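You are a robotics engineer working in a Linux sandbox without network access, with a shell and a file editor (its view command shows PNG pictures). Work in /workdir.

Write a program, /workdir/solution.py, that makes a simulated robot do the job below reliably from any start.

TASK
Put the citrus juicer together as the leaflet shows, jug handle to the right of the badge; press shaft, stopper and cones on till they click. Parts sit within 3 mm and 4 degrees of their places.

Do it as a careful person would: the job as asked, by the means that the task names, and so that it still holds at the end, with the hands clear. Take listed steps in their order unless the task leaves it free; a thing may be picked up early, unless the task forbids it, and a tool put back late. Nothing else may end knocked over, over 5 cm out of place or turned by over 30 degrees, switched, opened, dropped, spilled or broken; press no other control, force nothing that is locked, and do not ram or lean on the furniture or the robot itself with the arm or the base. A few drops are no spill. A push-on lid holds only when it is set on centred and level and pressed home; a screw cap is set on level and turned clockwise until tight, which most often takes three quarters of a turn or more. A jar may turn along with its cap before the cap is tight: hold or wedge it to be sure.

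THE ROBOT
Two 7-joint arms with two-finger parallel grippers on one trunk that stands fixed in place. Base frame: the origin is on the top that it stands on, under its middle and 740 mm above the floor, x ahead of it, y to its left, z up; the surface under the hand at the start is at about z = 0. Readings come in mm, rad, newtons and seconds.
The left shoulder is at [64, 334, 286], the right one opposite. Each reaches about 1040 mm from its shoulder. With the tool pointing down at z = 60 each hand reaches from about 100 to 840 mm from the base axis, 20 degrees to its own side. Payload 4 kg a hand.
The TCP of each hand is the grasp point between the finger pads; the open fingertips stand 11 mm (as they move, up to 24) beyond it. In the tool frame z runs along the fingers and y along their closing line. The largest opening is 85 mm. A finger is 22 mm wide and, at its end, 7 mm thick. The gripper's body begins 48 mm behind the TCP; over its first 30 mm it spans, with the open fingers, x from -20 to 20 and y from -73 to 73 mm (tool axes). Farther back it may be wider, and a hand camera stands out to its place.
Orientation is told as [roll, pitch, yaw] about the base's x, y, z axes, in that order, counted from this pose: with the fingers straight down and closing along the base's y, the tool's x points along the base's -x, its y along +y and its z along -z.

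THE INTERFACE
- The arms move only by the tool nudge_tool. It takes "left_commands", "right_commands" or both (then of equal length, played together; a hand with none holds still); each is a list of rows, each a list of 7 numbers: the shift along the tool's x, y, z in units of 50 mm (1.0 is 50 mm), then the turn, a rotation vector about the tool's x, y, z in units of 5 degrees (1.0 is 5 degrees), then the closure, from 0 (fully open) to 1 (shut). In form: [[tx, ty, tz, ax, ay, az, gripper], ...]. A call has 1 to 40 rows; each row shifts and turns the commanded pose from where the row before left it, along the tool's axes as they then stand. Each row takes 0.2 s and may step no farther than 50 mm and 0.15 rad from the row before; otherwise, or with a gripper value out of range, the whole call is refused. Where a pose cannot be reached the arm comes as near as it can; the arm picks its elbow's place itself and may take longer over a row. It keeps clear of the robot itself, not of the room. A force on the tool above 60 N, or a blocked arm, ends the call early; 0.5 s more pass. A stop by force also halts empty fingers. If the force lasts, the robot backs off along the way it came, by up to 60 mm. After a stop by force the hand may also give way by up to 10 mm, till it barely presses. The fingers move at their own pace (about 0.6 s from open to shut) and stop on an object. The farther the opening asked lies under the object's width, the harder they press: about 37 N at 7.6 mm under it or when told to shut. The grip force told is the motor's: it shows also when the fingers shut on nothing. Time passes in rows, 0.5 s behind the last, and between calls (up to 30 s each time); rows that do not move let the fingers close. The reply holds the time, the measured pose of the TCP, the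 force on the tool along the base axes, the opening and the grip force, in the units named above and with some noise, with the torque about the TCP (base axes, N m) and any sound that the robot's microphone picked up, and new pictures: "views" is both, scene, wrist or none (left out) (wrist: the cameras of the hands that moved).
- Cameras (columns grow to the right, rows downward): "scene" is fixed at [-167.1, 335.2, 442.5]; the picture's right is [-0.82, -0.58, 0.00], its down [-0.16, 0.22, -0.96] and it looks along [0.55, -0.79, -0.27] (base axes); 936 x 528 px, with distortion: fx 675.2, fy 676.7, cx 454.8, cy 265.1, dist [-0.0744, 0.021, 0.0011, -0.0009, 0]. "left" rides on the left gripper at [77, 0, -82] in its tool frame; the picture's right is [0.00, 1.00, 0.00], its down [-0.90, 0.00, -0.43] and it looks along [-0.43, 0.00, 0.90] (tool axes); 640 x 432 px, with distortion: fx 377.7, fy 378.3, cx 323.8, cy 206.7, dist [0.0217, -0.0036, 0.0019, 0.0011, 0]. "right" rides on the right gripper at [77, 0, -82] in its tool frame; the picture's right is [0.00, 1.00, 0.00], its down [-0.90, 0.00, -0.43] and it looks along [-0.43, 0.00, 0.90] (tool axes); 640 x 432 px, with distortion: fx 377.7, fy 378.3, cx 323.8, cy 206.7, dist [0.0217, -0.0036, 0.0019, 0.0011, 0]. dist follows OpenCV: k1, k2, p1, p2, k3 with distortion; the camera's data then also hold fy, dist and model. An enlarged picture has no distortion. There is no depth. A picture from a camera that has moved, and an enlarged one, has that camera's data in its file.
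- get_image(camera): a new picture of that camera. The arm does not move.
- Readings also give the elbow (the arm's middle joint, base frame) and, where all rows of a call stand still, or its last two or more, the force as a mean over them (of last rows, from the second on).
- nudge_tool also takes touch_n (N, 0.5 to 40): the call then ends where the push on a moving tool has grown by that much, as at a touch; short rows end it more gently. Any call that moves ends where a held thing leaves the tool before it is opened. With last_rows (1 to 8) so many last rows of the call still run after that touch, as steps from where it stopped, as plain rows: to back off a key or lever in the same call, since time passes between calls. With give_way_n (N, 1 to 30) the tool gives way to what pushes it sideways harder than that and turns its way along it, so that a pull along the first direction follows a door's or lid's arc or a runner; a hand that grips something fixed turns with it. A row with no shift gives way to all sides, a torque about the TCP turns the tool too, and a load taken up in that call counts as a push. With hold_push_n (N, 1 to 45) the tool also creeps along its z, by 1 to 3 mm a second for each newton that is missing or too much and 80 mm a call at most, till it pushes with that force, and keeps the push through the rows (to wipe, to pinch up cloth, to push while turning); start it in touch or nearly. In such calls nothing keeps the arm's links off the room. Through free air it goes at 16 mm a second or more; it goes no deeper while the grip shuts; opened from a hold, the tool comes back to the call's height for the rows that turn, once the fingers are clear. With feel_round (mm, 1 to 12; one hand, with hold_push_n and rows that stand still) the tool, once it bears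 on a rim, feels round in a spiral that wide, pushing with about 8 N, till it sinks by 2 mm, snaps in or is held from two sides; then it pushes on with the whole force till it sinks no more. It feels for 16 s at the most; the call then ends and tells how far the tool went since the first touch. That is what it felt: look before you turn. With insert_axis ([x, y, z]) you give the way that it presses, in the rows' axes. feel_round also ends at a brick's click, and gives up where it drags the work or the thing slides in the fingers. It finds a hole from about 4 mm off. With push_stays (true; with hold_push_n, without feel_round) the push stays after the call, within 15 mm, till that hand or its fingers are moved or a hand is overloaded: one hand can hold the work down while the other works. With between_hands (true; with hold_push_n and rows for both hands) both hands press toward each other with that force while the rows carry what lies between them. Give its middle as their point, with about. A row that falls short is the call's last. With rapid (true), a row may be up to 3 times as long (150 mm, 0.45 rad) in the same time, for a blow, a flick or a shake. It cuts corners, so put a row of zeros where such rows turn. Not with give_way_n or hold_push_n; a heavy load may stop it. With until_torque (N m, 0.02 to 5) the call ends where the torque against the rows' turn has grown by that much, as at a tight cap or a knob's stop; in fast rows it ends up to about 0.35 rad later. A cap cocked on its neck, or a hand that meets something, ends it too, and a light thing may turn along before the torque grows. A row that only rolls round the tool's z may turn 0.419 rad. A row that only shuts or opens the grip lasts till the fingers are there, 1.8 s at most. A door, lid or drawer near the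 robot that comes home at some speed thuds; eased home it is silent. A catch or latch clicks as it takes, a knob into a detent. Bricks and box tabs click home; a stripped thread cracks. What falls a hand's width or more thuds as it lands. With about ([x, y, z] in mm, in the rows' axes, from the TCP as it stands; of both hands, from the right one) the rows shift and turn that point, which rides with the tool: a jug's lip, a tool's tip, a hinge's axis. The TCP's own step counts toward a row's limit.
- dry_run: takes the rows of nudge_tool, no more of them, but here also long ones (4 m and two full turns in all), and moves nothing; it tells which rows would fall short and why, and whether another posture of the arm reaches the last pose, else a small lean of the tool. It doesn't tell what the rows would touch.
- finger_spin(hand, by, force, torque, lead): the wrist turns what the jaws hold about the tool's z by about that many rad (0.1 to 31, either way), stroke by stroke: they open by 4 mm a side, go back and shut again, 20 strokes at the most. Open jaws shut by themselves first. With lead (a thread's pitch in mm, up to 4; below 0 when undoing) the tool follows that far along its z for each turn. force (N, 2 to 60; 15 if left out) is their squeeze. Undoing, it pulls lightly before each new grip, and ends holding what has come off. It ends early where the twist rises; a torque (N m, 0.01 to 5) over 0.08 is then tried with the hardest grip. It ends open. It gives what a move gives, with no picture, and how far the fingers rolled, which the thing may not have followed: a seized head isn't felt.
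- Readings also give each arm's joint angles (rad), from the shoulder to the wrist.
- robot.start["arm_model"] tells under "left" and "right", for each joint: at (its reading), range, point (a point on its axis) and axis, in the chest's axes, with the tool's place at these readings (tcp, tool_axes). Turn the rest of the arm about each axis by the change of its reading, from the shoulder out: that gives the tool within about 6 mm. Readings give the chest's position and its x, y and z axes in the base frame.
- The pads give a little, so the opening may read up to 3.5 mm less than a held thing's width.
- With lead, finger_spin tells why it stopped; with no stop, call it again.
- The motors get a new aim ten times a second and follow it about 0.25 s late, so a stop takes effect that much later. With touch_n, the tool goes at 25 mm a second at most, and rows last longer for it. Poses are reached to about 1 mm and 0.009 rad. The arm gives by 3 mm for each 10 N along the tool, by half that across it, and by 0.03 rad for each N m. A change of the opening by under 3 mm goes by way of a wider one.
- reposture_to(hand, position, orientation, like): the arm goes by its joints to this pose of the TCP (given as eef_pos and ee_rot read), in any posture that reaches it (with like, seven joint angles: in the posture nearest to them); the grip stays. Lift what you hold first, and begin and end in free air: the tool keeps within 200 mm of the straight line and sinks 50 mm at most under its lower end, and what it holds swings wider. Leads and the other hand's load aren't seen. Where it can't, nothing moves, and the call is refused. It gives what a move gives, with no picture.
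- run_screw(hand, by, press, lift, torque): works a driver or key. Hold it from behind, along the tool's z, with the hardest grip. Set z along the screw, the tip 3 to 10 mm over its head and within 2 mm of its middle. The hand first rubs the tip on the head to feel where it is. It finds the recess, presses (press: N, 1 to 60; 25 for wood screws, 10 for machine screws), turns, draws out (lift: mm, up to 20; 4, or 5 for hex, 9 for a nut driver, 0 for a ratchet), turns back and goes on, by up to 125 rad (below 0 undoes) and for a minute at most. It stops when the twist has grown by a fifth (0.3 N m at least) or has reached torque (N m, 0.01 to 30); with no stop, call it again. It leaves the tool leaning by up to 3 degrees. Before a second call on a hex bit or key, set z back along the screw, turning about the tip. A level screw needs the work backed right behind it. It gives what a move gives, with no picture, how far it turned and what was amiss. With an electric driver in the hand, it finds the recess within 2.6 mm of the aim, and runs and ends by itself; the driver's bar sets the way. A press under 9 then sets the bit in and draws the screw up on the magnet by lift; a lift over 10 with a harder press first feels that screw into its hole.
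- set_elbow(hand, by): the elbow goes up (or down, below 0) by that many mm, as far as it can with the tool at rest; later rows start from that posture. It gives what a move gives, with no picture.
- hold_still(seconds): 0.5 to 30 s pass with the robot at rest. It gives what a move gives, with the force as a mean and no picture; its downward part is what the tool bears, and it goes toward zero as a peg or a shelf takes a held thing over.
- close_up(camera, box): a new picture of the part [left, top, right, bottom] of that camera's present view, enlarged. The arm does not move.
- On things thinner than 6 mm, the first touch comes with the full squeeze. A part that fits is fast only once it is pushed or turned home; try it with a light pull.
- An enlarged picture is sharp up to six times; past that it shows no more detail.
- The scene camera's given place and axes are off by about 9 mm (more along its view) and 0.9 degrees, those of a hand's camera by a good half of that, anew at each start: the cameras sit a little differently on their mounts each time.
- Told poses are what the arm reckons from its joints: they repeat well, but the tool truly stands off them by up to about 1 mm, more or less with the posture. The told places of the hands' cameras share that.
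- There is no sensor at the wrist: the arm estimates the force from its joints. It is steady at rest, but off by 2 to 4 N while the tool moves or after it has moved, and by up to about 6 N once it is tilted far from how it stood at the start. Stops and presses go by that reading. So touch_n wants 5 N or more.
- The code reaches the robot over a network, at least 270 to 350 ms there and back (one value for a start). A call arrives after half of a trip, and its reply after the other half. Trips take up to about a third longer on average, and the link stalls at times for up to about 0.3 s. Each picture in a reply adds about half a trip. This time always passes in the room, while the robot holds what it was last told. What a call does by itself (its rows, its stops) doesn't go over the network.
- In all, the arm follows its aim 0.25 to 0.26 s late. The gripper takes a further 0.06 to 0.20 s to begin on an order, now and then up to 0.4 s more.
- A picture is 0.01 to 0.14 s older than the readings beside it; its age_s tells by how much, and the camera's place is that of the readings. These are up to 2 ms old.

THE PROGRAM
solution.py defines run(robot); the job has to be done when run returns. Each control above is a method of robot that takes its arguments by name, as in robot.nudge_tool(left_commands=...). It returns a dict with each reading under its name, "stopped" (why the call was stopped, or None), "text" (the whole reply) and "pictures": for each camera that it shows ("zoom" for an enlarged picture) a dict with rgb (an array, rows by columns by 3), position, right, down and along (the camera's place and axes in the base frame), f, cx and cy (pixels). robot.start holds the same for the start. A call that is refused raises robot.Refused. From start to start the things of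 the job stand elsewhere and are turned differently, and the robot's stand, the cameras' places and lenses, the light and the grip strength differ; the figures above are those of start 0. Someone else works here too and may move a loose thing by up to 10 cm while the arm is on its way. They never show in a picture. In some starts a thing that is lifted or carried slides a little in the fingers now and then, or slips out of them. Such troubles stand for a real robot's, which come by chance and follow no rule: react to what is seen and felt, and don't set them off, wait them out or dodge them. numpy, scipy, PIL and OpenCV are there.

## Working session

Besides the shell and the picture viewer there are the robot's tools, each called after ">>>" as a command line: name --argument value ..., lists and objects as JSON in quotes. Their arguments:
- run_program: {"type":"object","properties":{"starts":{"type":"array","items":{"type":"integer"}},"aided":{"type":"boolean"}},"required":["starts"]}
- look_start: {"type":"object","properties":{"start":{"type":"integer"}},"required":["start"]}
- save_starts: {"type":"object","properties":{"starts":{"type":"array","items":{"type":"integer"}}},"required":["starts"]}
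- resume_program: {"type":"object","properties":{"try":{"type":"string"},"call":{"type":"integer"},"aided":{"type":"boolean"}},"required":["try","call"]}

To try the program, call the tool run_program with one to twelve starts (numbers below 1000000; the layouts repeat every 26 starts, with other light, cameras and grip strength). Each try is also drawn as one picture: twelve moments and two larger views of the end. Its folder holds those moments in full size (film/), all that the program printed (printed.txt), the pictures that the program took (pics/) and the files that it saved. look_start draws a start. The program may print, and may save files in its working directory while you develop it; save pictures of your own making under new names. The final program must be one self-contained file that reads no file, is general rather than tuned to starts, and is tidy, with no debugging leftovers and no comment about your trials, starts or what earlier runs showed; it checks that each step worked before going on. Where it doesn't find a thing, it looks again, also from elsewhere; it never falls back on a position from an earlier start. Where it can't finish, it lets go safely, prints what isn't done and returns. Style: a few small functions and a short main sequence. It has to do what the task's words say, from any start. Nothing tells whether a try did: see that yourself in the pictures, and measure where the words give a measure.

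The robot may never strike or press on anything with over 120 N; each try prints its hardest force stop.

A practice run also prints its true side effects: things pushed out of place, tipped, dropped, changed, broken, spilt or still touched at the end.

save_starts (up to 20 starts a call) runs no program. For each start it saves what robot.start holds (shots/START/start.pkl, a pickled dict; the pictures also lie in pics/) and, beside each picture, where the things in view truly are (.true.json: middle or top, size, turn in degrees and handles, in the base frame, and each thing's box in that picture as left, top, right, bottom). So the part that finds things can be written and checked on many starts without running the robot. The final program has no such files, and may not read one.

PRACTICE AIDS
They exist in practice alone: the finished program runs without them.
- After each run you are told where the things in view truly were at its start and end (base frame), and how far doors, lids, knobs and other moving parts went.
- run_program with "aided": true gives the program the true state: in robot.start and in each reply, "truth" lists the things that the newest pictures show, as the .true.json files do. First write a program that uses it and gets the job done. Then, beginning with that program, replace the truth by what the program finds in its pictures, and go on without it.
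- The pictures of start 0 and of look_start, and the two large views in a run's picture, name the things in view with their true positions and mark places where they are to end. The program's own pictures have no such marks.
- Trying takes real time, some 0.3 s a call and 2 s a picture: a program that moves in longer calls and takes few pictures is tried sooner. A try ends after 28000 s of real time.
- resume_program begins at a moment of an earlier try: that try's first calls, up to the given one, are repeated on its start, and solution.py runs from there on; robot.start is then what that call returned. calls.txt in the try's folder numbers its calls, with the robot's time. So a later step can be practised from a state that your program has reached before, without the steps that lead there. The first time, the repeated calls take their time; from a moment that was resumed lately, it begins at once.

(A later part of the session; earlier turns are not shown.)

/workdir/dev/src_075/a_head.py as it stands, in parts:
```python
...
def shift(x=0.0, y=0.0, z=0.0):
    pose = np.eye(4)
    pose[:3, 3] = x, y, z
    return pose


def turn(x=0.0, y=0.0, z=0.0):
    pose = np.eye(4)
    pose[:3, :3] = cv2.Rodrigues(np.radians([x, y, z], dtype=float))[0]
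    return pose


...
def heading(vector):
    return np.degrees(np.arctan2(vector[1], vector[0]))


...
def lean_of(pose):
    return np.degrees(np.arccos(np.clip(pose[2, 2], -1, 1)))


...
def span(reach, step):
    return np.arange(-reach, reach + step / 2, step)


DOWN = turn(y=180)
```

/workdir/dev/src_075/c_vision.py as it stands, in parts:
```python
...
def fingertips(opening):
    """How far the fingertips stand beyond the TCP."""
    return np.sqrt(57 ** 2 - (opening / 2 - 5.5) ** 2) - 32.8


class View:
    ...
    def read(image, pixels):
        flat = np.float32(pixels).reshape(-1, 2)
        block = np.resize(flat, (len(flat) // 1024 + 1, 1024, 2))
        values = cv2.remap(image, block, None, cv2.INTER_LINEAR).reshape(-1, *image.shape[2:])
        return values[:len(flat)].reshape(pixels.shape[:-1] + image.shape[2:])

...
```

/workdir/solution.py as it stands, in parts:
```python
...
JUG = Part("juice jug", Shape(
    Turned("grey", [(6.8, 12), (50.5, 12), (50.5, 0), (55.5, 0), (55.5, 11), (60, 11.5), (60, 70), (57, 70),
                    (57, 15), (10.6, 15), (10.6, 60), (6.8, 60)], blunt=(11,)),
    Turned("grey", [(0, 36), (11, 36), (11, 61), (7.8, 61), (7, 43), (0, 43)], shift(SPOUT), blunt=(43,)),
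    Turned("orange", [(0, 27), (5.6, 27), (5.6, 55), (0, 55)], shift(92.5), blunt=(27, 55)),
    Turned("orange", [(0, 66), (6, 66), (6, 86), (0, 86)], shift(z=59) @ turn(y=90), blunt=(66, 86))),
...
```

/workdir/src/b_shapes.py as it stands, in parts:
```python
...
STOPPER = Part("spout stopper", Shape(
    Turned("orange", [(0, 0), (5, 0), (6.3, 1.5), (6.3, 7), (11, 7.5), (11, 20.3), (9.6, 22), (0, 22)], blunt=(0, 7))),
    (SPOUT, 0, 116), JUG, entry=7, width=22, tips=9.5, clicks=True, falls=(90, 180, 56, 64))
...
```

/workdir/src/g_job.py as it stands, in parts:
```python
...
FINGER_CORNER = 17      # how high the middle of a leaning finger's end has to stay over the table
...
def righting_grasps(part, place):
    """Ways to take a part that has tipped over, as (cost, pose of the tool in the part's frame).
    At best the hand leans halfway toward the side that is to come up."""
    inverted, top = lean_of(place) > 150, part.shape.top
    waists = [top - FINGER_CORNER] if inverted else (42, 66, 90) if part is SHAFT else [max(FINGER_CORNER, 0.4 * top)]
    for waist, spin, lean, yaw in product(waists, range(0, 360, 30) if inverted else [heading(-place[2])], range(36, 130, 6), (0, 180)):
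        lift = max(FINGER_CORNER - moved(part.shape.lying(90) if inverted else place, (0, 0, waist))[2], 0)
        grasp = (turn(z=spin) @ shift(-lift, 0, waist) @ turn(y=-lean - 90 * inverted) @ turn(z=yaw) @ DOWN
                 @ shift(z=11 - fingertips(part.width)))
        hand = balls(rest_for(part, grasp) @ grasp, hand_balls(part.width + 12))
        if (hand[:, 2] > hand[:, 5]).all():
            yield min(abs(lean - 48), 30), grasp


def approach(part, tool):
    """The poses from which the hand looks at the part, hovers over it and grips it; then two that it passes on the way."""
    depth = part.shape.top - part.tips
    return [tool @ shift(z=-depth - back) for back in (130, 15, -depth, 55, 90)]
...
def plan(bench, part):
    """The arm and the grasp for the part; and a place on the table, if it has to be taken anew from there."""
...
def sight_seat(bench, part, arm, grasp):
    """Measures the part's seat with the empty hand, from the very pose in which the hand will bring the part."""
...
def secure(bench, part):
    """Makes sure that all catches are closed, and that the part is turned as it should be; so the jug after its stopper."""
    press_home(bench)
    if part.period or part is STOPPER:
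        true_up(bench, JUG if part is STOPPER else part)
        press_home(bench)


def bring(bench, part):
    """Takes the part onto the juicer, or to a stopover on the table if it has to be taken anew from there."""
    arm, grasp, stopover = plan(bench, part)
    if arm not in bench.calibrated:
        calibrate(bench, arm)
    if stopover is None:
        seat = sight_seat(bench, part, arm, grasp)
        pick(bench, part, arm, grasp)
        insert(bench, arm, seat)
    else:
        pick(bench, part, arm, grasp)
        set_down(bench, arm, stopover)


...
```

```bash
cd /workdir && cat src/d_*.py src/e_*.py src/f_*.py
```

```text
# ---------------------------------------------------------------- the arms

UPPER_ARM, FOREARM, HAND = 420.8, 314.4, 309.5


def balls(frame, rows):
    """Drums for balls (x, y, z, radius) that are given in the frame."""
    rows = np.array(rows, float)
    return np.c_[moved(frame, rows[:, :3]), np.zeros((len(rows), 2)), rows[:, 3]]


def hand_balls(opening):
    """Balls that cover the fingers, the camera and the wrist."""
    half, tip = opening / 2, fingertips(opening)
    side = [(x, half + 3.5, tip - back, 6) for x in (-6.5, 6.5) for back in (5, 15)]
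    side += [(0, half + 6, tip - 28, 12), (0, half + 15, tip - 44, 15), (0, 37 + 0.55 * half, -43 - 0.4 * half, 13),
             (0, 53 + 0.13 * half, -64 - 0.55 * half, 13), (0, 12 + 0.5 * half, -58, 21), (55, 28, -148, 24)]
    middle = [(82, 0, -94, 24), (-35, 0, -110, 22), *((0, 0, z, 43 - z / 60) for z in range(-105, -310, -28))]
    return np.r_[side, np.multiply(side, (1, -1, 1, 1)), middle]


class Arm:
    """One arm with its gripper and its camera."""

    def __init__(self, robot, side):
        self.robot, self.side, self.mount, self.closure = robot, side, MOUNT, 0.0
        self.shoulder = np.array([60, 330 if side == "left" else -330, 286.0])
        self.signs = np.array((-1, 1, 1, 1, 1, 1, 1) if side == "left" else (1, 1, -1, 1, -1, 1, -1))
        self.load, self.hold = None, None       # the part in the fingers, and its pose in the tool frame
        self.sighted = None
        self.snaps = self.pops = 0              # catches heard closing, and springing open
        self.note(robot.start)
        self.aim = self.home = self.pose

    def note(self, reply):
        position, angles, self.opening, joints = (
            np.array(reply[f"{self.side}_{key}"]) for key in ("eef_pos", "ee_rot", "width", "joint angles"))
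        self.pose = shift(*position) @ turn(*Rotation.from_euler("xyz", angles).as_rotvec(degrees=True)) @ DOWN
        self.joints = joints * self.signs
        return self.listen(reply)

    def listen(self, reply):
        heard = " ".join(line for line in reply["text"].splitlines() if line.startswith("heard"))
        self.snaps, self.pops = self.snaps + heard.count("snap"), self.pops + heard.count("pop")
        return reply

    def bearing(self, pose):
        return heading(pose[:3, 3] - self.shoulder)

    def distance(self, pose):
        return norm(pose[:2, 3] - self.shoulder[:2])

    def aloft(self, bearing, yaw=180, reach=320):
        """A pose high over the table, with the upper arm about upright."""
        return shift(*self.shoulder[:2]) @ turn(z=bearing) @ shift(reach, 0, 430) @ turn(z=yaw) @ DOWN

    def posture(self, pose):
        """The joint angles that reach the pose with the elbow up, or None."""
        wrist = moved(pose, (0, 0, -HAND)) - self.shoulder
        if not 255 < norm(wrist) < 724:
            return None
        elbow = np.arccos((wrist @ wrist - UPPER_ARM ** 2 - FOREARM ** 2) / (2 * UPPER_ARM * FOREARM))
        swing = np.arctan2(wrist[1], wrist[0])
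        lean = np.arctan2(norm(wrist[:2]), wrist[2]) - np.arcsin(FOREARM * np.sin(elbow) / norm(wrist))
        hand = turn(y=-np.degrees(lean + elbow)) @ turn(z=-np.degrees(swing)) @ pose
        twist = wrapped(heading(hand[:, 2]), 180) if abs(hand[1, 2]) > 0.02 else 0
        hand = turn(z=-twist) @ hand
        joints = np.r_[swing, lean, 0, elbow, np.radians(twist), np.arctan2(*hand[::2, 2]), np.arctan2(*-hand[1, :2])]
        return joints if (np.abs(joints) < (2.2, 2.1, 1, 2.5, 2, 1.98, 2.9)).all() else None

    def links(self, joints):
        """The poses of the forearm and the tool."""
        swing, lean, _, bend, twist, pitch, roll = np.degrees(joints)
        elbow = shift(*self.shoulder) @ turn(z=swing) @ turn(y=lean) @ shift(z=UPPER_ARM) @ turn(y=bend)
        return elbow, elbow @ shift(z=FOREARM) @ turn(z=twist) @ turn(y=pitch) @ turn(z=roll + 180) @ shift(z=HAND)

    def drums(self, joints, opening):
        """Drums that cover the forearm, the hand and its load."""
        elbow, tool = self.links(joints)
        forearm = balls(elbow, [(0, 0, z, 58) for z in np.linspace(0, FOREARM, 6)])
        load = [self.load.shape.drums(tool @ self.hold)] if self.load else []
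        return np.vstack([forearm, balls(tool, hand_balls(opening)), *load])

    def raised(self, pose, height, least=0):
        """The pose at that height or above, drawn toward the middle of the arm's range by the least share or as needed."""
        inward = unit((self.shoulder - pose[:3, 3]) * (1, 1, 0)) * (self.distance(pose) - 330)
        poses = (shift(*share * inward) @ shift(z=max(height - pose[2, 3], 0)) @ pose for share in np.linspace(least, 1, 21))
        return next((p for p in poses if self.posture(p) is not None), pose)

    def route(self, poses, step):
        """The postures that the arm passes as it goes by its joints from pose to pose, about `step` apart."""
        postures = [self.joints if joints is None else joints for joints in map(self.posture, poses)]
        return [joints for start, end in zip(postures, postures[1:])
                for joints in np.linspace(start, end, 2 + int(np.abs(end - start).max() / step))]

    def travel(self, pose):
        """Goes to the pose by the joints; if the robot refuses that, along the same route in short straight lines."""
        angles = Rotation.from_matrix((pose @ DOWN)[:3, :3]).as_euler("xyz")
        try:
            reply = self.robot.reposture_to(hand=self.side, position=pose[:3, 3].tolist(), orientation=angles.tolist(),
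                                            like=(self.posture(pose) * self.signs).tolist())
            arrived = not self.note(reply)["stopped"]
            self.aim = pose if is_near(self.pose, pose, 3, 2) else self.pose
        except self.robot.Refused:
            stages = [self.links(joints)[1] for joints in self.route([self.aim, pose], 0.25)[1:-1]]
            arrived = all(self.slide(stage, step=12) for stage in stages + [pose])
        if not arrived:
            raise Setback("the hand has met something or lost its load")

    def play(self, rows, **options):
        commands = [[*map(float, row / np.repeat((50, 5), 3)), self.closure] for row in rows]
        return self.note(self.robot.nudge_tool(**{f"{self.side}_commands": commands}, **options))

    def slide(self, pose, step=20, **options):
        """Goes to the pose in a straight line, `step` mm a row. Tells whether it got there."""
        start, change = self.aim, change_between(self.aim, pose)
        count = int(min(max(norm(change[:3]) / step, norm(change[3:]) / 5), 39)) + 1
        rows, reached = [], start
        for share in np.arange(1, count + 1) / count:
            row = change_between(reached, start @ nudged(share * change))
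            rows.append(np.r_[row[:3].round(1), row[3:].round(2)])      # the robot rounds each row like this
            reached = reached @ nudged(rows[-1])
        arrived = not self.play(rows, **options)["stopped"] and is_near(self.pose, pose, 10, 4)
        if not arrived:
            line = unit((pose - start)[:3, 3])
            pose = shift(*line * (line @ (self.pose - pose)[:3, 3])) @ pose
        self.aim = pose if arrived or is_near(self.pose, pose, 1.5, 1) else self.pose
        return arrived

    def lower(self, pose, force=7):
        """Goes straight down to the pose, slowly enough to stop at a light touch. Tells whether it touched."""
        stages = np.arange(0, max(self.aim[2, 3] - pose[2, 3] - 4, 1), 32)[::-1]
        return not all(self.slide(shift(z=height) @ pose, step=0.9, touch_n=force) for height in stages)

    def dab(self, stroke):
        """Goes ahead by the stroke, and back at once."""
        if self.play(np.outer((stroke, -stroke), (0, 0, 1, 0, 0, 0)))["stopped"]:
            self.aim = self.pose
            raise Setback("the fingers have met something hard")

    def grip(self, opening):
        self.closure = float(np.clip(1 - opening / 85, 0, 1))
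        self.play(np.zeros((3, 6)))

    def look(self):
        return View(self.listen(self.robot.get_image(camera=self.side))["pictures"][self.side], self)

    def zoom(self, shape, pose, margin=6):
        """An enlarged picture of the shape."""
        wide = self.robot.start["pictures"][self.side]
        local, size = moved(inv(self.pose @ self.mount) @ pose, shape.hull), np.array(wide["rgb"].shape[1::-1])
        low, high = ((local[:, :2] + m) / local[:, 2:] * wide["f"] + (wide["cx"], wide["cy"]) for m in (-margin, margin))
        box = np.r_[np.clip(low.min(0), 0, size - 40), np.clip(high.max(0), 40, size)]
        return View(self.listen(self.robot.close_up(camera=self.side, box=box.astype(int).tolist()))["pictures"]["zoom"], self)


# ---------------------------------------------------------------- the table

# The robot's fixed parts: the arms' posts, and the mast with its foot and plate.
POSTS = np.array([(60, 330, 170, 52, 170, 0), (60, -330, 170, 52, 170, 0), (0, 0, 20, 50, 20, 0), (0, 0, 65, 40, 25, 0),
                  *((x, y, 102, 15, 10, 0) for x in range(57, -100, -17) for y in (-12, 12)),
                  *((12 - z / 5, 0, z, 26, 25, 0) for z in range(130, 800, 50))], float)
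KIT_REACH = 460     # the kit lies up to this far to the left of its leaflet


def gap_between(drums, others):
    sideways = cdist(drums[:, :2], others[:, :2]) - drums[:, 3:4] - others[:, 3]
    upward = np.abs(drums[:, 2:3] - others[:, 2]) - drums[:, 4:5] - others[:, 4]
    gaps = np.where(np.minimum(sideways, upward) > 0, np.hypot(sideways, upward), np.maximum(sideways, upward))
    return (gaps - drums[:, 5:] - others[:, 5]).min()


class Bench:
    """The two arms and what they know of the table. One arm works while the other waits at its home."""

    def __init__(self, robot):
        self.arms = [Arm(robot, "left"), Arm(robot, "right")]
        self.arm = self.arms[1]
        for arm, other in self.arms, self.arms[::-1]:       # toward the other hand is away from the walls
            arm.home = arm.aloft(arm.bearing(shift(*80 * unit((other.pose - arm.pose)[:3, 3])) @ arm.pose))
        self.juicer = replace(BASE)             # grows by each part
        self.places = {}                        # of the juicer and the loose parts
        self.touched, self.fitted = set(), []
        self.lost_catches = 0                   # open, and not to be closed by pressing
        self.leaflet = self.front = self.back = self.right = None

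    @property
    def calibrated(self):
        return [arm for arm in self.arms if arm.mount is not MOUNT]

    def seat(self, part):
        return self.places[self.juicer] @ shift(*part.seat)

    def note_fitted(self, part):
        self.fitted.append(part)
        self.places.pop(part, None)
        self.juicer.shape = self.juicer.shape.topped(part.shape, shift(*part.seat))
        self.juicer.leeway = 24                 # farther round, the jug's handle would pass for the badge

    def note_table(self, views, leaflet):
        """Finds the table's edges, in the leaflet's frame. Walls stand at the back and on the right."""
        self.leaflet, xs, ys = leaflet, np.arange(-900, 500, 10), np.arange(-900, 500, 10)
        wood, seen = share_of(views, "wood", moved(self.leaflet, grid(xs, ys)))
        bare = cv2.morphologyEx(np.uint8(wood > 0.6 * seen + 0.3).reshape(len(xs), -1), cv2.MORPH_OPEN, np.ones((5, 5)))
        self.front, self.back = xs[bare.sum(1) > 8][[0, -1]]
        self.right = ys[bare.sum(0) > 8][0]

    def open_spots(self, spots):
        """Those of the spots where a part of the kit can lie."""
        x, y, _ = moved(inv(self.leaflet), spots).T
        under_leaflet = (np.abs(y) < 210) & (x > 0)
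        return spots[(x > self.front) & (x < self.back) & ~under_leaflet & (cdist(spots[:, :2], POSTS[:3, :2]).min(1) > 60)]

    def things(self, ignore=()):
        sheet = grid([21], span(210, 21), np.arange(10, 270, 20))
        sheet[:, 0] += LEAFLET_SLOPE * sheet[:, 2]
        return np.vstack([POSTS, np.c_[moved(self.leaflet, sheet), np.full((len(sheet), 3), (20, 10, 0))],
                          *(part.shape.drums(pose) for part, pose in self.places.items() if part not in ignore)])

    def obstacles(self, arm, ignore=()):
        other = self.arms[arm is self.arms[0]]
        return np.vstack([self.things(ignore), other.drums(other.posture(other.home), 85), (*other.shoulder[:2], 500, 60, 200, 0)])

    def clearance(self, drums, obstacles):
        x, y, z = moved(inv(self.leaflet), drums[:, :3]).T
        walls = (np.minimum(self.back - x, y - self.right) - drums[:, 3] - drums[:, 5]).min() - 10
        return min(walls, gap_between(drums, obstacles)) if (z + 2 > drums[:, 5]).all() else -50

    def route_clearance(self, arm, poses):
        obstacles = self.obstacles(arm, [arm.load])
        return min(self.clearance(arm.drums(joints, arm.opening), obstacles) for joints in arm.route(poses, 0.04))

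    def ranked(self, options, opening, ignore=(), least=3):
        """Of the options (cost, arm, poses, ...), those whose poses are reached with room to spare, the best first."""
        obstacles, ranking = {arm: self.obstacles(arm, ignore) for arm in self.arms}, []
        for cost, arm, poses, *rest in options:
            postures = [arm.posture(pose) for pose in poses]
            if any(joints is None for joints in postures):
                continue
            room = min(self.clearance(arm.drums(joints, opening), obstacles[arm]) for joints in postures)
            effort = np.abs(postures[0] - arm.joints).max() + 5 * abs(postures[0][4]) + 15 * (arm is not self.arm)
            if room > least:
                ranking.append((cost + effort + np.interp(room, (-15, -3, 0, 5, 15, 30), (400, 150, 60, 30, 15, 9)), arm, poses, *rest))
        return sorted(ranking, key=lambda option: option[0])

    def choose_home(self, arm):
        """Swings the arm's home outward as far as the walls allow."""
        side = np.sign(arm.shoulder[1])
        for bearing in np.arange(side * arm.bearing(arm.home), 70, 5):
            pose = arm.aloft(side * bearing)
            if self.clearance(arm.drums(arm.posture(pose), 85), POSTS) < 40:
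                break
            arm.home = pose

    def go(self, arm, goal):
        """Takes the tool to the goal, over whatever stands in its way."""
        if arm is not self.arm:
            self.go(self.arm, self.arm.home)
            self.arm = arm
        if is_near(arm.aim, goal, 1, 1):
            return
        if arm.posture(goal) is None:
            raise Setback("the hand does not reach that far")
        at_ends = min(self.route_clearance(arm, [pose, pose]) for pose in (arm.aim, goal))
        detours = [[], *([arm.aloft(arm.bearing(pose))] for pose in (goal, arm.aim))]
        for detour, room, share, height in product(detours, (25, 6), (0, 0.4, 1), range(0, 460, 30)):
            route = [arm.raised(arm.aim, height, share), *detour, arm.raised(goal, height, share), goal]
            if self.route_clearance(arm, [arm.aim] + route) > min(room, at_ends - 2):
                break
        else:
            raise Setback("there is no free way for the hand")
        for pose in route:
            if not is_near(arm.aim, pose, 1, 1):
                arm.travel(pose)

    def look_at(self, point, distance, arms=None, side=(0, 0, 0)):
        """Takes a camera to where it looks down on the point, from that side if one is given."""
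        options = []
        for arm, yaw, tilt, nearer in product(arms or self.arms, range(0, 360, 20), (0, -40, -20, 20, 40, 60), (0, 0.2, 0.35)):
            yaw += arm.bearing(shift(*point))
            sight = MOUNT[:3, 3] + distance * (1 - nearer) * np.array([-0.31, 0, 0.95])
            pose = shift(*point) @ turn(z=yaw) @ DOWN @ turn(y=tilt) @ shift(*-sight)
            cost = abs(tilt) / 3 + 40 * nearer - 90 * np.tanh(3 * unit(moved(pose, MOUNT[:3, 3]) - point) @ side)
            options.append((cost + 25 * (arm not in self.calibrated), arm, [pose]))
        for _, arm, (pose,) in self.ranked(options, 85):
            self.go(arm, pose)
            return arm.look()
        raise Setback("no camera can be taken to the spot")


# ---------------------------------------------------------------- finding things

TABLE = grid(np.arange(-150, 800, 6), span(1300, 6))
SIDEWAYS = (2, 2, 0, 0, 0, 0)


def sweep(arm, reach):
    """Pictures all round, from high above the hand's starting place."""
    poses = [arm.aloft(arm.bearing(arm.home), yaw, reach) for yaw in range(36, 360, 72)]
    for pose in poses[::-1] if arm.posture(poses[0])[6] * arm.joints[6] < 0 else poses:
        arm.travel(pose)
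        yield arm.look()


def candidates(views, part, rests, spots):
    """Where among the spots the views may show the part in one of these poses: (score, part, pose), the best first."""
    wood, seen = share_of(views, "wood", spots + (0, 0, 8))
    return sorted(((score, part, pose) for rest in rests
                   for pose, score in search(views, part.shape.core, rest, spots[seen - wood > 0.5])), key=lambda find: -find[0])


def is_vacant(part, pose, places):
    return all(gap_between(part.shape.core.drums(pose), other.shape.drums(place)) > -10
               for other, place in places.items() if other is not part)


def take_stock(bench, views, parts, spots):
    """Notes where among the spots the views show these parts standing. The clearest finds claim their places first."""
    finds = [find for part in parts for find in candidates(views, part, [turn(z=yaw_of(bench.places.get(part, shift())))], spots)]
    taken = {part: pose for part, pose in bench.places.items() if part not in parts}
    for score, part, pose in sorted(finds, key=lambda find: -find[0]):
        if score > 0.42 and part not in taken and is_vacant(part, pose, taken):
            turned, shown = facing(views, part, pose) if part.period else (pose, 0)
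            taken[part] = bench.places[part] = turned if shown > 0.15 else pose
    return all(part in taken for part in parts)


def rests(part, tilts):
    """The part upright, and tipped over to all sides."""
    return [shift()] + [turn(z=yaw) @ part.shape.lying(tilt) for tilt in tilts for yaw in range(0, 360, 15 if tilt < 180 else 360)]


def settle(view, part, place, shifts, others=()):
    """Fits a part that rests on the table."""
    if not is_fallen(place):
        return track(view, part.shape, place, shifts, SIDEWAYS, others)
    return track(view, part.shape, place, shifts, (2, 2, 0, 0, 2, 3), others, span(9, 1.5 if part is SHAFT else 4.5))


def examine(bench, part, guess):
    """Looks closely how the part rests near the guessed pose. Gives its pose, and how well the picture agrees."""
    middle = shift(*moved(guess, part.shape.middle))
    view = bench.look_at(middle[:3, 3], 240)
    finds = candidates([view], part, rests(part, part.falls), spots_near(bench, middle, 25))
    view = bench.arm.zoom(part.shape, guess, 25)
    return max((settle(view, part, pose, NEARBY / 3) for _, _, pose in finds[:26]), key=lambda found: found[1], default=(guess, 0))


def find_dropped(bench, views, part, spots):
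    """Notes where among the spots, and how, a part lies that may have tipped over."""
    guesses = [pose for score, _, pose in candidates(views, part, rests(part, part.falls[:1]), spots)
               if score > 0.15 and is_vacant(part, pose, bench.places)]
    for _ in range(3):
        if guesses:
            pose, agreement = examine(bench, part, guesses[0])
            if agreement > 0.48:
                bench.places[part] = pose
                return True
            guesses = [guess for guess in guesses if apart(part, guess, guesses[0]) > 30]
    return False


def spots_near(bench, pose, reach):
    return bench.open_spots(TABLE[norm(TABLE[:, :2] - pose[:2, 3], axis=1) < reach])


def kit_spots(bench, reach=KIT_REACH):
    leftward = moved(inv(bench.leaflet), TABLE)[:, 1]
    return bench.open_spots(TABLE[(leftward > bench.right) & (leftward < reach)])


def hunt(bench, part):
    """Looks for a part round its last place, then from spot after spot over the kit. Tells whether it found it."""
    last, views = bench.places.get(part), []
    rounds = [] if last is None else [(last[:3, 3] * (1, 1, 0), spots_near(bench, last, 200))]
    rounds += [(point, kit_spots(bench)) for point in moved(bench.leaflet, grid((-280, -120), (0, 280, -280)))]
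    rounds += [(moved(bench.leaflet, (-200, KIT_REACH, 0)), kit_spots(bench, KIT_REACH + 110))]
    for point, spots in rounds:
        views.append(bench.look_at(point, 460))
        if find_dropped(bench, views[-1:], part, spots) if part.falls and part in bench.touched else take_stock(bench, views, [part], spots):
            return True
    return False


def apart(part, pose, other):
    return norm(moved(pose, part.shape.middle) - moved(other, part.shape.middle))


def measure(bench, part, play=9, least=0.2, shifts=NEARBY):
    """Refines the part's place with an enlarged picture, and gives that picture."""
    place, arm = bench.places[part], bench.arm
    view, load = arm.zoom(part.shape, place, 12), [(arm.load.shape, arm.pose @ arm.hold)] if arm.load else []
    pose, agreement = settle(view, part, place, shifts, load)
    sight = unit(moved(pose, part.shape.middle) - view.eye)
    if sight[2] > -0.35:        # so flat a view does not tell the distance
        pose = shift(*sight * (sight @ (place - pose)[:3, 3])) @ pose
    if agreement < least or apart(part, place, pose) > play:
        raise Setback(f"the {part.name} is not where it was")
    bench.places[part] = pose
    return view


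def calibration_poses(bench, arm, part):
    """Poses from which the camera sees the part from all sides, near and far."""
    top = shift(*bench.places[part][:2, 3], part.shape.top) @ turn(z=arm.bearing(bench.places[part]))
    poses = [top @ turn(z=yaw) @ DOWN @ shift(x, y, -z) for yaw, x, y, z in (
        (40, 0, 0, 50), (80, 0, 70, 170), (140, 0, -25, 50), (180, -60, -50, 170), (220, 0, 25, 50), (280, 0, -70, 170), (320, 0, 0, 50))]
    return [pose for pose in poses if bench.ranked([(0, arm, [pose])], 120)]


def calibration_choices(bench, arm):
    choices = {part: calibration_poses(bench, arm, part) for part, place in bench.places.items()
               if not is_fallen(place) and place[2, 3] < 3}
    return {part: poses for part, poses in choices.items() if len(poses) > 3}


def calibrate(bench, arm):
    """Works out how the camera sits on the hand."""
    if not (choices := calibration_choices(bench, arm)):
        raise Setback("the camera has nothing to be checked on")
    part = max(choices, key=lambda part: len(choices[part]) + part.shape.core.radius / 30 - (part is COVER))
    shape, place, views = part.shape.core, shift(*bench.places[part][:2, 3]), []
    for pose in choices[part]:
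        bench.go(arm, pose)
        views.append(arm.zoom(shape, place, 15))
    for shifts in grid(span(27, 1.5), span(27, 1.5), span(18, 3)), IN_PLACE:
        place = fit_mount(arm, shape, [(view, track(view, shape, place, shifts, (3, 3, 5, 0.5, 0.5, 0))[0]) for view in views])
    if min(match_edges(view, shape, place, 0.8)[3] for view in views) < 0.55:
        arm.mount = MOUNT
        take_stock(bench, [bench.look_at(place[:3, 3], 460)], [part], spots_near(bench, place, 150))
        raise Setback("the camera's pictures do not agree")


def find_badge(bench):
    """Measures how the juicer is turned, from the side of its badge; the more looks fail, the poorer a view will do."""
    juicer, corners = bench.juicer, badge()[0, [0, -1]]
    for look, angle in enumerate((0, 0, 0, 70, 0, -70, 0, 180, 0, 0)):
        place = bench.places[juicer] @ turn(z=angle)
        view = bench.look_at(moved(place, (0, -50, 35)), 200 + juicer.shape.top, side=-place[:3, 1])
        turned, shown = facing([view], juicer, bench.places[juicer])
        squareness = (unit(moved(inv(turned), view.eye) - corners) * unit(corners * (1, 1, 0.4))).sum(1)
        if shown > 0.15:
            bench.places[juicer] = turned
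        if shown > 0.3 and squareness.mean() > 0.2 or look > 1 and shown > 0.15 and squareness.max() > 0.3 - 0.03 * look:
            view = bench.arm.zoom(juicer.shape, turned, 20)
            found, agreement = settle(view, juicer, turned, 2 * NEARBY)
            if agreement > 0.3:
                bench.places[juicer] = shift(*turned[:3, 3]) @ turn(z=yaw_of(swivel(view, BASE.shape, found)))
                return
    raise Setback("the badge is nowhere to be seen")


def find_juicer(bench):
    hunt(bench, bench.juicer)
    find_badge(bench)
    bench.look_at(moved(bench.places[bench.juicer], (0, 0, bench.juicer.shape.top)), 200, bench.calibrated)
    measure(bench, bench.juicer, play=13)


def survey(bench):
    """Finds the juicer's base, the leaflet, the walls and the parts."""
    views = []
    for reach in (320, 430):
        views += [view for arm in bench.arms for view in sweep(arm, reach)]
        if take_stock(bench, views, [bench.juicer], TABLE):
            leaflet, score = find_leaflet(views, bench.places[bench.juicer])
            if score > 0.76:
                break
    else:
        raise Setback("the juicer's base or its leaflet is nowhere to be seen")
    bench.note_table(views, leaflet)
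    take_stock(bench, views, STEPS, kit_spots(bench))
    for arm in bench.arms:
        bench.choose_home(arm)
    bench.arm, first = sorted(bench.arms, key=lambda arm: sum(
        (10 if part is bench.juicer else 1) for part, place in bench.places.items() if 230 < arm.distance(place) < 690))
    persist(bench, calibrate, first)
    if JUG in bench.places:     # its handle may have been hidden so far
        views.append(bench.look_at(bench.places[JUG][:3, 3], 460))
    for part, place in list(bench.places.items()):
        take_stock(bench, views, [part], spots_near(bench, place, 25))
    persist(bench, find_juicer)
    for part in STEPS:
        if part not in bench.places:
            persist(bench, hunt, part)
```

```bash
cd /workdir && cat dev/mc.py dev/dbg.py; cat dev/c.sh
```

```text
import sys; args=sys.argv[1:]; sys.argv=sys.argv[:1]
exec(open('/workdir/dev/t18.py').read())
class R: pass
r=R(); r.start=pickle.load(open(sorted(glob.glob('/workdir/shots/*/start.pkl'))[0],'rb')); RUNS={}
for run in sorted(glob.glob('/workdir/runs/099_*')+glob.glob('/workdir/runs/100_*'))+sorted(glob.glob('/workdir/runs/06[56]_*')):
    T=pickle.load(open(run+'/v020.pkl','rb'))['T']
    if all(p.name in T for p in STEPS): RUNS.setdefault(int(run.split('start')[1])%26,run)
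def bench_for(run,part):
    log=open(run+'/log.txt').read(); T=pickle.load(open(run+'/v020.pkl','rb'))['T']
    m=re.findall(r'find_leaflet \[(.*?)\] \[(.*?)\]',log)[-1]; b=Bench(r); b.leaflet=shift(*map(float,m[0].split()))@turn(*map(float,m[1].split()))@shift(-96.5)
    b.front,b.back,b.right=map(int,re.search(r'note_table (\S+) (\S+) (\S+)',log).groups())
    for a in b.arms: a.home=a.aloft(float(re.search(f'choose_home {a.side} (\\S+)',log)[1])); a.mount=MOUNT.copy(); a.joints=a.posture(a.home)
    for p in [b.juicer]+STEPS: b.places[p]=shift(*T[p.name]['centre'][:2])@turn(z=T[p.name]['yaw'])@shift(-5.7*(p is JUG))
    for p in STEPS[:STEPS.index(part)]: b.note_fitted(p)
    return b
def chain(b,p):
    for n in range(4):
        try: a,g,st=plan(b,p)
        except Setback: return 'X'
        if st is None: return str(n)
        b.places[p]=st; b.arm=a
    return 'L'
if args and args[0]=='far':
    for k,run in sorted(RUNS.items())[int(args[1])::2]:
        for p in (SHAFT,STOPPER,SMALL_CONE,LARGE_CONE):
            b=bench_for(run,p); P=b.places[p]; d=min(a.distance(P) for a in b.arms)
            if d>700:
                o=''
                for yaw in range(0,360,30): b.places[p]=shift(*P[:2,3])@turn(z=yaw)@p.shape.lying(p.falls[0]); o+=chain(b,p)
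                print(k,p.name,round(d),o,flush=True)
if args and args[0]=='mc':
    for seed in range(int(args[1]),int(args[2]),2):
        rng=np.random.default_rng(seed); k=rng.choice(sorted(RUNS)); p=(SHAFT,STOPPER)[seed//2%2]; b=bench_for(RUNS[k],p); P=b.places[p]
        while True:
            s=rng.uniform(0,1)*(rng.random()<.4); xy=P[:2,3]*(1-s)+b.seat(p)[:2,3]*s+rng.normal(0,30,2)
            Q=shift(*xy)@turn(z=rng.uniform(0,360))@p.shape.lying(p.falls[0])
            if gap_between(p.shape.drums(Q),b.things([p]))>-4 and len(b.open_spots(np.array([[*xy,0]]))): break
        b.places[p]=Q; g=gap_between(p.shape.drums(Q),b.things([p])); print(seed,k,p.name,xy.round(),round(min(a.distance(Q) for a in b.arms)),round(g),chain(b,p),flush=True)

# ---- development wrappers (not part of the final program)
import pickle, time, sys, builtins, traceback
np.set_printoptions(suppress=True,precision=1,linewidth=220)
TR={}; _LOG=[]; _ST={'n':0,'depth':0}; _F=[]
def log(*a):
    if not _F: _F.append(open('log.txt','w'))
    builtins.print(' '*_ST['depth'],*a,file=_F[0],flush=True)
def print(*a): log('PRINT',*a); builtins.print(f"#{_ST['n']}",*a)
class Spy:
    def __init__(s,r):
        s._r=r; s.start=dict(r.start); s.Refused=r.Refused; s._t(r.start)
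        if 'right' not in s.start['pictures']: s.start['pictures']={c:r.get_image(camera=c)['pictures'][c] for c in('left','right')}
    def _t(s,rep):
        for t in rep.get('truth') or []:
            o=TR.get(t['name']); TR[t['name']]=t
            if o and t['name'] not in('wooden leg','thumb nut') and t['name']!=_ST.get('held') and (norm(np.subtract(o['centre'],t['centre']))>4 or abs(o['tilt']-t['tilt'])>5): log('TRUTH moved',t['name'],o['centre'],o['yaw'],'->',t['centre'],t['yaw'],t['tilt'])
            if t['name']==_ST.get('held') and _ST.get('open'): _ST['held']=None
    def __getattr__(s,k):
        f=getattr(s._r,k)
        def g(**a):
            _ST['n']+=1
            try: rep=f(**a)
            except s.Refused as e: log('REFUSED',k,e,np.array(a.get('position',0)),np.degrees(a.get('orientation',0))); raise
            s._t(rep)
            h=a.get('hand') or ('left' if 'left_commands' in a else 'right' if 'right_commands' in a else None)
            if not h and 'heard' in rep['text']: print('PICTURE HEARD',rep['text'][-100:])
            if h and h+'_eef_pos' in rep:
                if h+'_commands' in a:
                    _ST['open']=a[h+'_commands'][-1][6]<1
                    if not _ST['open']: _ST['held']=_ST.get('part')
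                opt={x:y for x,y in a.items() if x not in('left_commands','right_commands','hand','position','orientation','like')}
                extra=[l for l in rep['text'].split('\n') if not l.startswith(('time','left_','right_','chest','left joints','right joints'))]
                if 'like' in a and np.abs(np.subtract(a['like'],rep[h+'_joint angles'])).max()>.3: extra.append(f"POSTURE {np.round(a['like'],2).tolist()} {rep[h+'_joint angles']}")
                if 'pop' in rep['text'] or 'thud' in rep['text']: print([e for e in extra if 'heard' in e],_ST.get('part'))
                log(f"#{_ST['n']} t{rep['time']:.0f} {k[:3]} {h[0]}",rep[h+'_eef_pos'],np.degrees(rep[h+'_ee_rot']),'F',rep[h+'_ft_force'],'w',rep[h+'_width'],rep[h+'_gripper_force'],opt or '',[e.replace('the force on the tool changed by as much as was asked; the commanded pose now lies on the row\'s line, as far along as the tool got','TOUCH') for e in extra] or '')
            return rep
        return g
def tr(name):
    t=TR.get(name); return t and (t['centre'],t['yaw'],t['tilt'],t.get('foot_top_z'))
def err(name,pose):
    t=TR.get(name); p=next((p for p in STEPS if p.name==name),BASE)
    if t: return f"{moved(pose,(5.7*(p is JUG),0,p.shape.top/2))-t['centre']}"+(f" y{wrapped(heading(pose[:,0])-t['yaw'],p.period):.1f}" if p.period else '')+f" t{lean_of(pose):.1f}/{t['tilt']}"
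def ps(p): return f'{p[:3,3]} {turn_of(p)}'
def shape_name(sh):
    return next((p.name for p in STEPS if sh in(p.shape,p.shape.core)),'juicer base')
_vinit=View.__init__
def _v(self,picture,arm):
    _vinit(self,picture,arm); self.n=_ST['n']
    d={k:x for k,x in self.__dict__.items() if k in('tool','opening','focal','centre','size')}
    pickle.dump(dict(d,mount=arm.mount,side=arm.side,T=dict(TR),wide='dist' in picture),open(f'v{self.n:03d}.pkl','wb'))
    cv2.imwrite(f'v{self.n:03d}.png',np.uint8(np.round(self.rgb[...,::-1])))
View.__init__=_v
def _wrap(name,show=None,owner=None):
    f=getattr(owner,name) if owner else globals().get(name)
    if f is None: return
    def g(*a,**k):
        if not show:
            log('>',name,*[x.name if isinstance(x,Part) else x.side for x in a if isinstance(x,(Part,Arm))]); _ST['depth']+=1
            if name=='add_part': _ST['part']=a[1].name
        t=time.process_time()
        try: r=f(*a,**k)
        finally:
            if not show: _ST['depth']-=1
        if show: log(name,show(r,*a,**k),'(%.1fs)'%(time.process_time()-t))
        return r
    if owner: setattr(owner,name,g)
    else: globals()[name]=g
def _fit(r,view,shape,pose,frame,spread,others=()):
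    pickle.dump((view.n,shape_name(shape),len(shape.solids),pose,r[0],frame,spread,view.arm.mount),open('fits.pkl','ab'))
    return f'v{view.n} {shape_name(shape)} {r[0][:3,3]} d {ps(inv(pose)@r[0])} agr {r[1]:.2f} before {err(shape_name(shape),pose)} after {err(shape_name(shape),r[0])}'
_wrap('fit',_fit)
def _search(r,views,shape,pose,*a):
    t=TR.get(shape_name(shape))
    return f'v{views[-1].n} {shape_name(shape)} '+' | '.join(f"{p[:2,3]} {s:.2f} err {norm(p[:2,3]-t['centre'][:2]) if t else -1:.0f}" for p,s in sorted(r,key=lambda x:-x[1])[:2])
def _stock(r,b,views,parts,spots):
    return f'v{views[-1].n} {r} '+' | '.join(f"{p.name.split()[-1]} {err(p.name,b.places[p]) if p in b.places else None}" for p in parts)+' '+str(sorted(_SC,reverse=True)[:4] if len(parts)==1 else '')+str(_SC.clear() or '')
_SC=[]; _se=search
def search(*a):
    r=_se(*a); _SC.extend((round(float(s),2),int(round(lean_of(p))),*map(int,moved(p,a[1].middle)[:2])) for p,s in r); return r
_wrap('take_stock',_stock)
_wrap('facing',lambda r,views,part,*a:f'{heading(r[0][:,0]):.1f} {r[1]:.2f} T {tr(part.name)}')
_wrap('fit_mount',lambda r,arm,shape,s:f'{arm.side} {shape_name(shape)} {len(s)} views sup {[round(match_edges(v,shape,r,.8)[3],2).item() for v,_ in s]} {(inv(MOUNT)@arm.mount)[:3,3]} {turn_of(inv(MOUNT)@arm.mount).round(2).tolist()}')
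_wrap('find_leaflet',lambda r,*a:f"{ps(r[0]@shift(96.5))} {r[1]:.2f} T {tr('juicer leaflet')}")
_wrap('plan',lambda r,b,p:f"{r[0].side} tilt {180-lean_of(r[1]):.0f} r {r[0].distance(b.places[p]):.0f} stopover {None if r[2] is None else r[2][:2,3]}")
_sl=Arm.slide
def _slide(self,*a,**k):
    r=_sl(self,*a,**k)
    if not is_near(self.pose,self.aim,1.2,.7): log('   off',(self.pose-self.aim)[:3,3],turn_of(inv(self.aim)@self.pose))
    return r
Arm.slide=_slide
def _sight(r,arm,view,*a):
    t=TR.get(arm.load.name); p=view.tool@arm.hold
    d=view.tool[:3,:3].T@(t['centre']-moved(p,(5.7*(arm.load is JUG),0,arm.load.shape.top/2)))
    y=wrapped(t['yaw']-heading(p[:,0]),arm.load.period) if arm.load.period else 0
    if norm(d)>4 or abs(t['tilt']-lean_of(p))>6 or abs(y)>5: log('SLIDE',arm.load.name,d,t['tilt'],round(y))
    pickle.dump((view.n,arm.load.name,arm.hold),open('holds.pkl','ab'))
    return f"v{view.n} true slide {d} tilt {t['tilt']} yaw {y:.1f}"
_wrap('sight_load',_sight)
_wrap('inspect',lambda r,b,p:f'{p.name} {r}')
_wrap('note_table',lambda r,b,*a:f'{b.front} {b.back} {b.right}',Bench)
_wrap('choose_home',lambda r,b,a:f'{a.side} {a.bearing(a.home):.0f}',Bench)
for _n in 'add_part hunt calibrate find_badge pick check_hold set_down insert press sight_seat press_home release free_hand seize true_up examine'.split(): _wrap(_n)
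_run=run
def run(robot):
    t=time.process_time()
    try: _run(Spy(robot))
    except Exception as e: log(traceback.format_exc()); print('CRASH',repr(e))
    log('cpu %.0f'%(time.process_time()-t))
    b=TR.get('juicer base')
    if b:
        B=shift(*b['centre'][:2])@turn(z=b['yaw']); bad=[]
        for p in STEPS:
            t=TR.get(p.name)
            if not t or p not in globals().get('ONLY',STEPS): continue
            d=moved(inv(B),t['centre'])-p.seat-(5.7*(p is JUG),0,p.shape.top/2); y=wrapped(t['yaw']-b['yaw'],p.period) if p.period else 0
            log('END',p.name,d,y,t['tilt'])
            if norm(d)>2.5 or abs(y)>2 or t['tilt']>2: bad.append(p.name.split()[-1]+f' {norm(d):.1f} {y:.0f} {t["tilt"]}')
        print('BAD' if bad else 'ALL GOOD',bad[:2])
#!/bin/bash
grep -v -e 'wooden leg' -e 'thumb nut' | sed "s/  */ /g; s/\[ /[/g; s/ \]/]/g; s/ t0.0\/0//g; s/ before .* after/ err/; s/ d \[.*\] agr/ agr/; s/stopped in row//; s/(right hand)//;s/(left hand)//; s/ ([0-9.]*s)//; s/{'touch_n': /T/; s/ t[0-9]* nud//" | cut -c1-${W:-150}
```

```bash
cd /workdir && nproc && head -20 dev/t18.py && (timeout 550 python3 dev/mc.py far 0 > /tmp/far0.txt 2>&1 & timeout 550 python3 dev/mc.py far 1 > /tmp/far1.txt 2>&1; wait); cat /tmp/far0.txt /tmp/far1.txt
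```

```text
2
exec(open('/workdir/dev/off.py').read())
import re,json
def mkarm(side):
    a=Arm.__new__(Arm); a.side=side; a.shoulder=np.array([60,330 if side=='left' else -330,286.]); a.load=None; a.joints=np.zeros(7); return a
def moves(run):
    for l in open(run+'/log.txt'):
        m=re.search(r'#(\d+) t\d+ (rep|nud) ([lr]) \[(.*?)\] \[(.*?)\] F \[(.*?)\] w (\S+)',l)
        if m:
            T=np.eye(4); T[:3,:3]=Rotation.from_euler('xyz',[float(x) for x in m[5].split()],degrees=True).as_matrix()
            yield int(m[1]),m[2],m[3],shift(*eval(m[4]))@T@DOWN,float(m[7])
def sheet_of(L):
    sheet=grid([21],span(200,10),np.arange(10,270,10)); sheet[:,0]+=LEAFLET_SLOPE*sheet[:,2]
    return np.c_[moved(L,sheet),np.full((len(sheet),3),(20,5,0))]
if __name__=='__main__':
  for run in sys.argv[1:]:
    t=pickle.load(open(run+'/v020.pkl','rb'))['T']['juicer leaflet']; L=shift(*t['centre'][:2])@turn(z=t['yaw']+90)@shift(-96.5); S=sheet_of(L)
    A={'l':mkarm('left'),'r':mkarm('right')}; last={}
    for n,k,s,P,w in moves(run):
        if s in last and not is_near(last[s],P,2,2):
            a=A[s]; best=(1e9,)
0 spout stopper 845 XXX111XXX222
0 large reamer cone 784 XX2111XXXXXX
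12 large reamer cone 706 X112111X2222
5 large reamer cone 870 XX1111XXXXXX
23 large reamer cone 799 XX22211XXXXX
25 spout stopper 744 2X11221X2222
25 large reamer cone 734 XX2111XXX22X
```

```bash
cd /workdir && grep -n -e 'PRINT' -e 'plan' -e 'TRUTH moved spout' runs/100_start312/log.txt | W=200 dev/c.sh | head -30; grep -n 'fit v.* spout stopper' runs/100_start312/log.txt | tail -3 | cut -c1-250
```

```text
71: plan right tilt 0 r 340 stopover None
90: PRINT ['heard: thud'] drive shaft
92: PRINT Setback: the hand has met something or lost its load
145: plan left tilt 66 r 900 stopover [367. -508.2]
230: plan right tilt 0 r 355 stopover None
290: plan right tilt 0 r 577 stopover None
309: PRINT ['heard: thud'] juice jug
312: PRINT Setback: the hand has met something or lost its load
339: plan right tilt 0 r 587 stopover None
390: plan right tilt 24 r 844 stopover None
412: PRINT Setback: the hand has met something or lost its load
463: PRINT Setback: the spout stopper is out of reach
510: PRINT Setback: the spout stopper is out of reach
558: PRINT Setback: the spout stopper is out of reach
605: PRINT Setback: the spout stopper is out of reach
652: PRINT Setback: the spout stopper is out of reach
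653: PRINT Giving up: too many setbacks. Not done: spout stopper, fine juice sieve, pulp strainer, pulp wiper, small reamer cone, large reamer cone, dust cover
669: PRINT BAD ['stopper 520.1 0 90', 'sieve 236.8 0 0']
649:    fit v337 spout stopper [  455.9 -1078.3     4.9] d [0.1 0.1 0.1] [ 1.  -0.  -0.7] agr 0.25 before [-6.7 -3.   0.1] t56.0/90 after [-6.6 -2.9  0.1] t56.0/90 (0.0s)
650:    fit v337 spout stopper [  476.7 -1064.3     5.1] d [-0.3 -0.2 -0.3] [-0.2  0.8  0.2] agr 0.21 before [1.2 1.5 0.1] t56.0/90 after [1.6 1.7 0.1] t56.8/90 (0.0s)
651:    fit v337 spout stopper [  467.6 -1080.7    10.9] d [ 0.1 -0.8  0.5] [-1.8 -0.7 -0. ] agr 0.20 before [-0.  -3.2  0. ] t90.0/90 after [ 0.4 -2.8  0. ] t89.3/90 (0.0s)
```

```bash
cd /workdir && python3 - <<'E'
p='src/g_job.py'; s=open(p).read()
old="""            yield min(abs(lean - 48), 30), grasp
"""
new="""            yield min(abs(lean - 48), 30), grasp
    if part is STOPPER and 80 < lean_of(place) < 100:       # as long as it is wide, it can also be taken end to end
        over = turn(z=heading(-place[2])) @ shift(top / 2 - FINGER_CORNER, 0, top / 2) @ turn(y=-90)
        for tilt, yaw in product(span(48, 12), (90, 270)):
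            yield 60, over @ turn(z=yaw) @ DOWN @ turn(y=tilt) @ shift(z=11 - fingertips(top))
"""
assert old in s; s=s.replace(old,new)
old="""    if stopover is None:
        seat = sight_seat(bench, part, arm, grasp)
"""
assert old in s
open(p,'w').write(s)
E
dev/mk.sh; cat dev/off.py | head -20; (timeout 550 python3 dev/mc.py far 0 > /tmp/far0.txt 2>&1 & timeout 550 python3 dev/mc.py far 1 > /tmp/far1.txt 2>&1; wait); cat /tmp/far0.txt /tmp/far1.txt
```

```text
import glob,pickle,time,sys,os
for _f in sorted(glob.glob('/workdir/src/[a-y]_*.py')): exec(compile(open(_f).read(),_f,'exec'))
np.set_printoptions(suppress=True,precision=2,linewidth=200)
class FA:
    def __init__(s): s.mount=MOUNT
def mkview(p,L,h,arm=None):
    a=arm or FA(); T=np.eye(4); T[:3,:3]=Rotation.from_euler('xyz',L[h+'_ee_rot']).as_matrix(); T=shift(*L[h+'_eef_pos'])@T@DOWN
    a.pose=T;a.opening=L[h+'_width']; return View(p,a)
def survey(f):
    out,T=pickle.load(open(f,'rb')); A={'left':FA(),'right':FA()}
    return [mkview(p,L,h,A[h]) for h,p,L in out],T
def draw(v,items,im=None,k=2,others=()):
    if im is None: im=cv2.resize(np.uint8(np.clip(v.rgb[...,::-1]*1.15,0,255)),None,fx=k,fy=k)
    for sh,pose in items:
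        pts,_=seen_edges(v,sh,pose,others)
        for u in v.project(moved(pose,pts)): cv2.circle(im,tuple(np.int32((u*k+(k-1)/2)*16).tolist()),20,(255,0,255),-1,16,4)
    return im
def load(f,arm=None):
    d=pickle.load(open(f,'rb')); v=View.__new__(View)
    for k in('tool','opening','focal','centre','size'): setattr(v,k,d[k])
0 spout stopper 845 222111222222
0 large reamer cone 784 XX2111XXXXXX
12 large reamer cone 706 X112111X2222
5 large reamer cone 870 XX1111XXXXXX
23 large reamer cone 799 XX22211XXXXX
25 spout stopper 744 221122122222
25 large reamer cone 734 XX2111XXX22X
```

```bash
cd /workdir && python3 - <<'E'
p='src/g_job.py'; s=open(p).read()
old="""    arm, grasp, stopover = plan(bench, part)
    if arm not in bench.calibrated:
"""
new="""    if part is STOPPER and part in bench.touched:           # a failed attempt may have turned the jug
        secure(bench, JUG)
    arm, grasp, stopover = plan(bench, part)
    if arm not in bench.calibrated:
"""
assert old in s; s=s.replace(old,new)
open(p,'w').write(s)
E
dev/mk.sh; cp solution.py dev/cand_101.py; dev/mk.sh dev/dbg.py; cat dev/drop.py | head -40
```

```text
_ins=insert
def insert(bench,arm,seat):
    part=arm.load
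    if DROPS.get(part,0)>0:
        DROPS[part]-=1; rng=np.random.default_rng()
        for k in range(200):
            p=arm.aim.copy(); p[:2,3]+=rng.uniform(0.1,0.7)*(seat[:2,3]-p[:2,3])+rng.normal(0,15,2); p[2,3]+=rng.uniform(10,50+k)
            p=shift(*p[:3,3])@turn(z=rng.uniform(0,360))@DOWN@turn(y=rng.choice([-1,1])*rng.uniform(*TILT[part]))
            if bench.ranked([(0,arm,[p])],part.width+12,[part],least=10): break
        bench.go(arm,p); arm.grip(part.width+12); arm.grip(0)
        raise Setback('let go on purpose')
    _ins(bench,arm,seat)
TILT={SHAFT:(10,30),STOPPER:(30,70),SMALL_CONE:(60,80),LARGE_CONE:(60,80),WIPER:(20,50),COVER:(10,30),JUG:(5,20),SIEVE:(10,30),STRAINER:(10,30)}
_hunt=hunt
def hunt(bench,part):
    r=_hunt(bench,part)
    if part in bench.touched: print('hunt',part.name,r,err(part.name,bench.places[part]))
    return r
```

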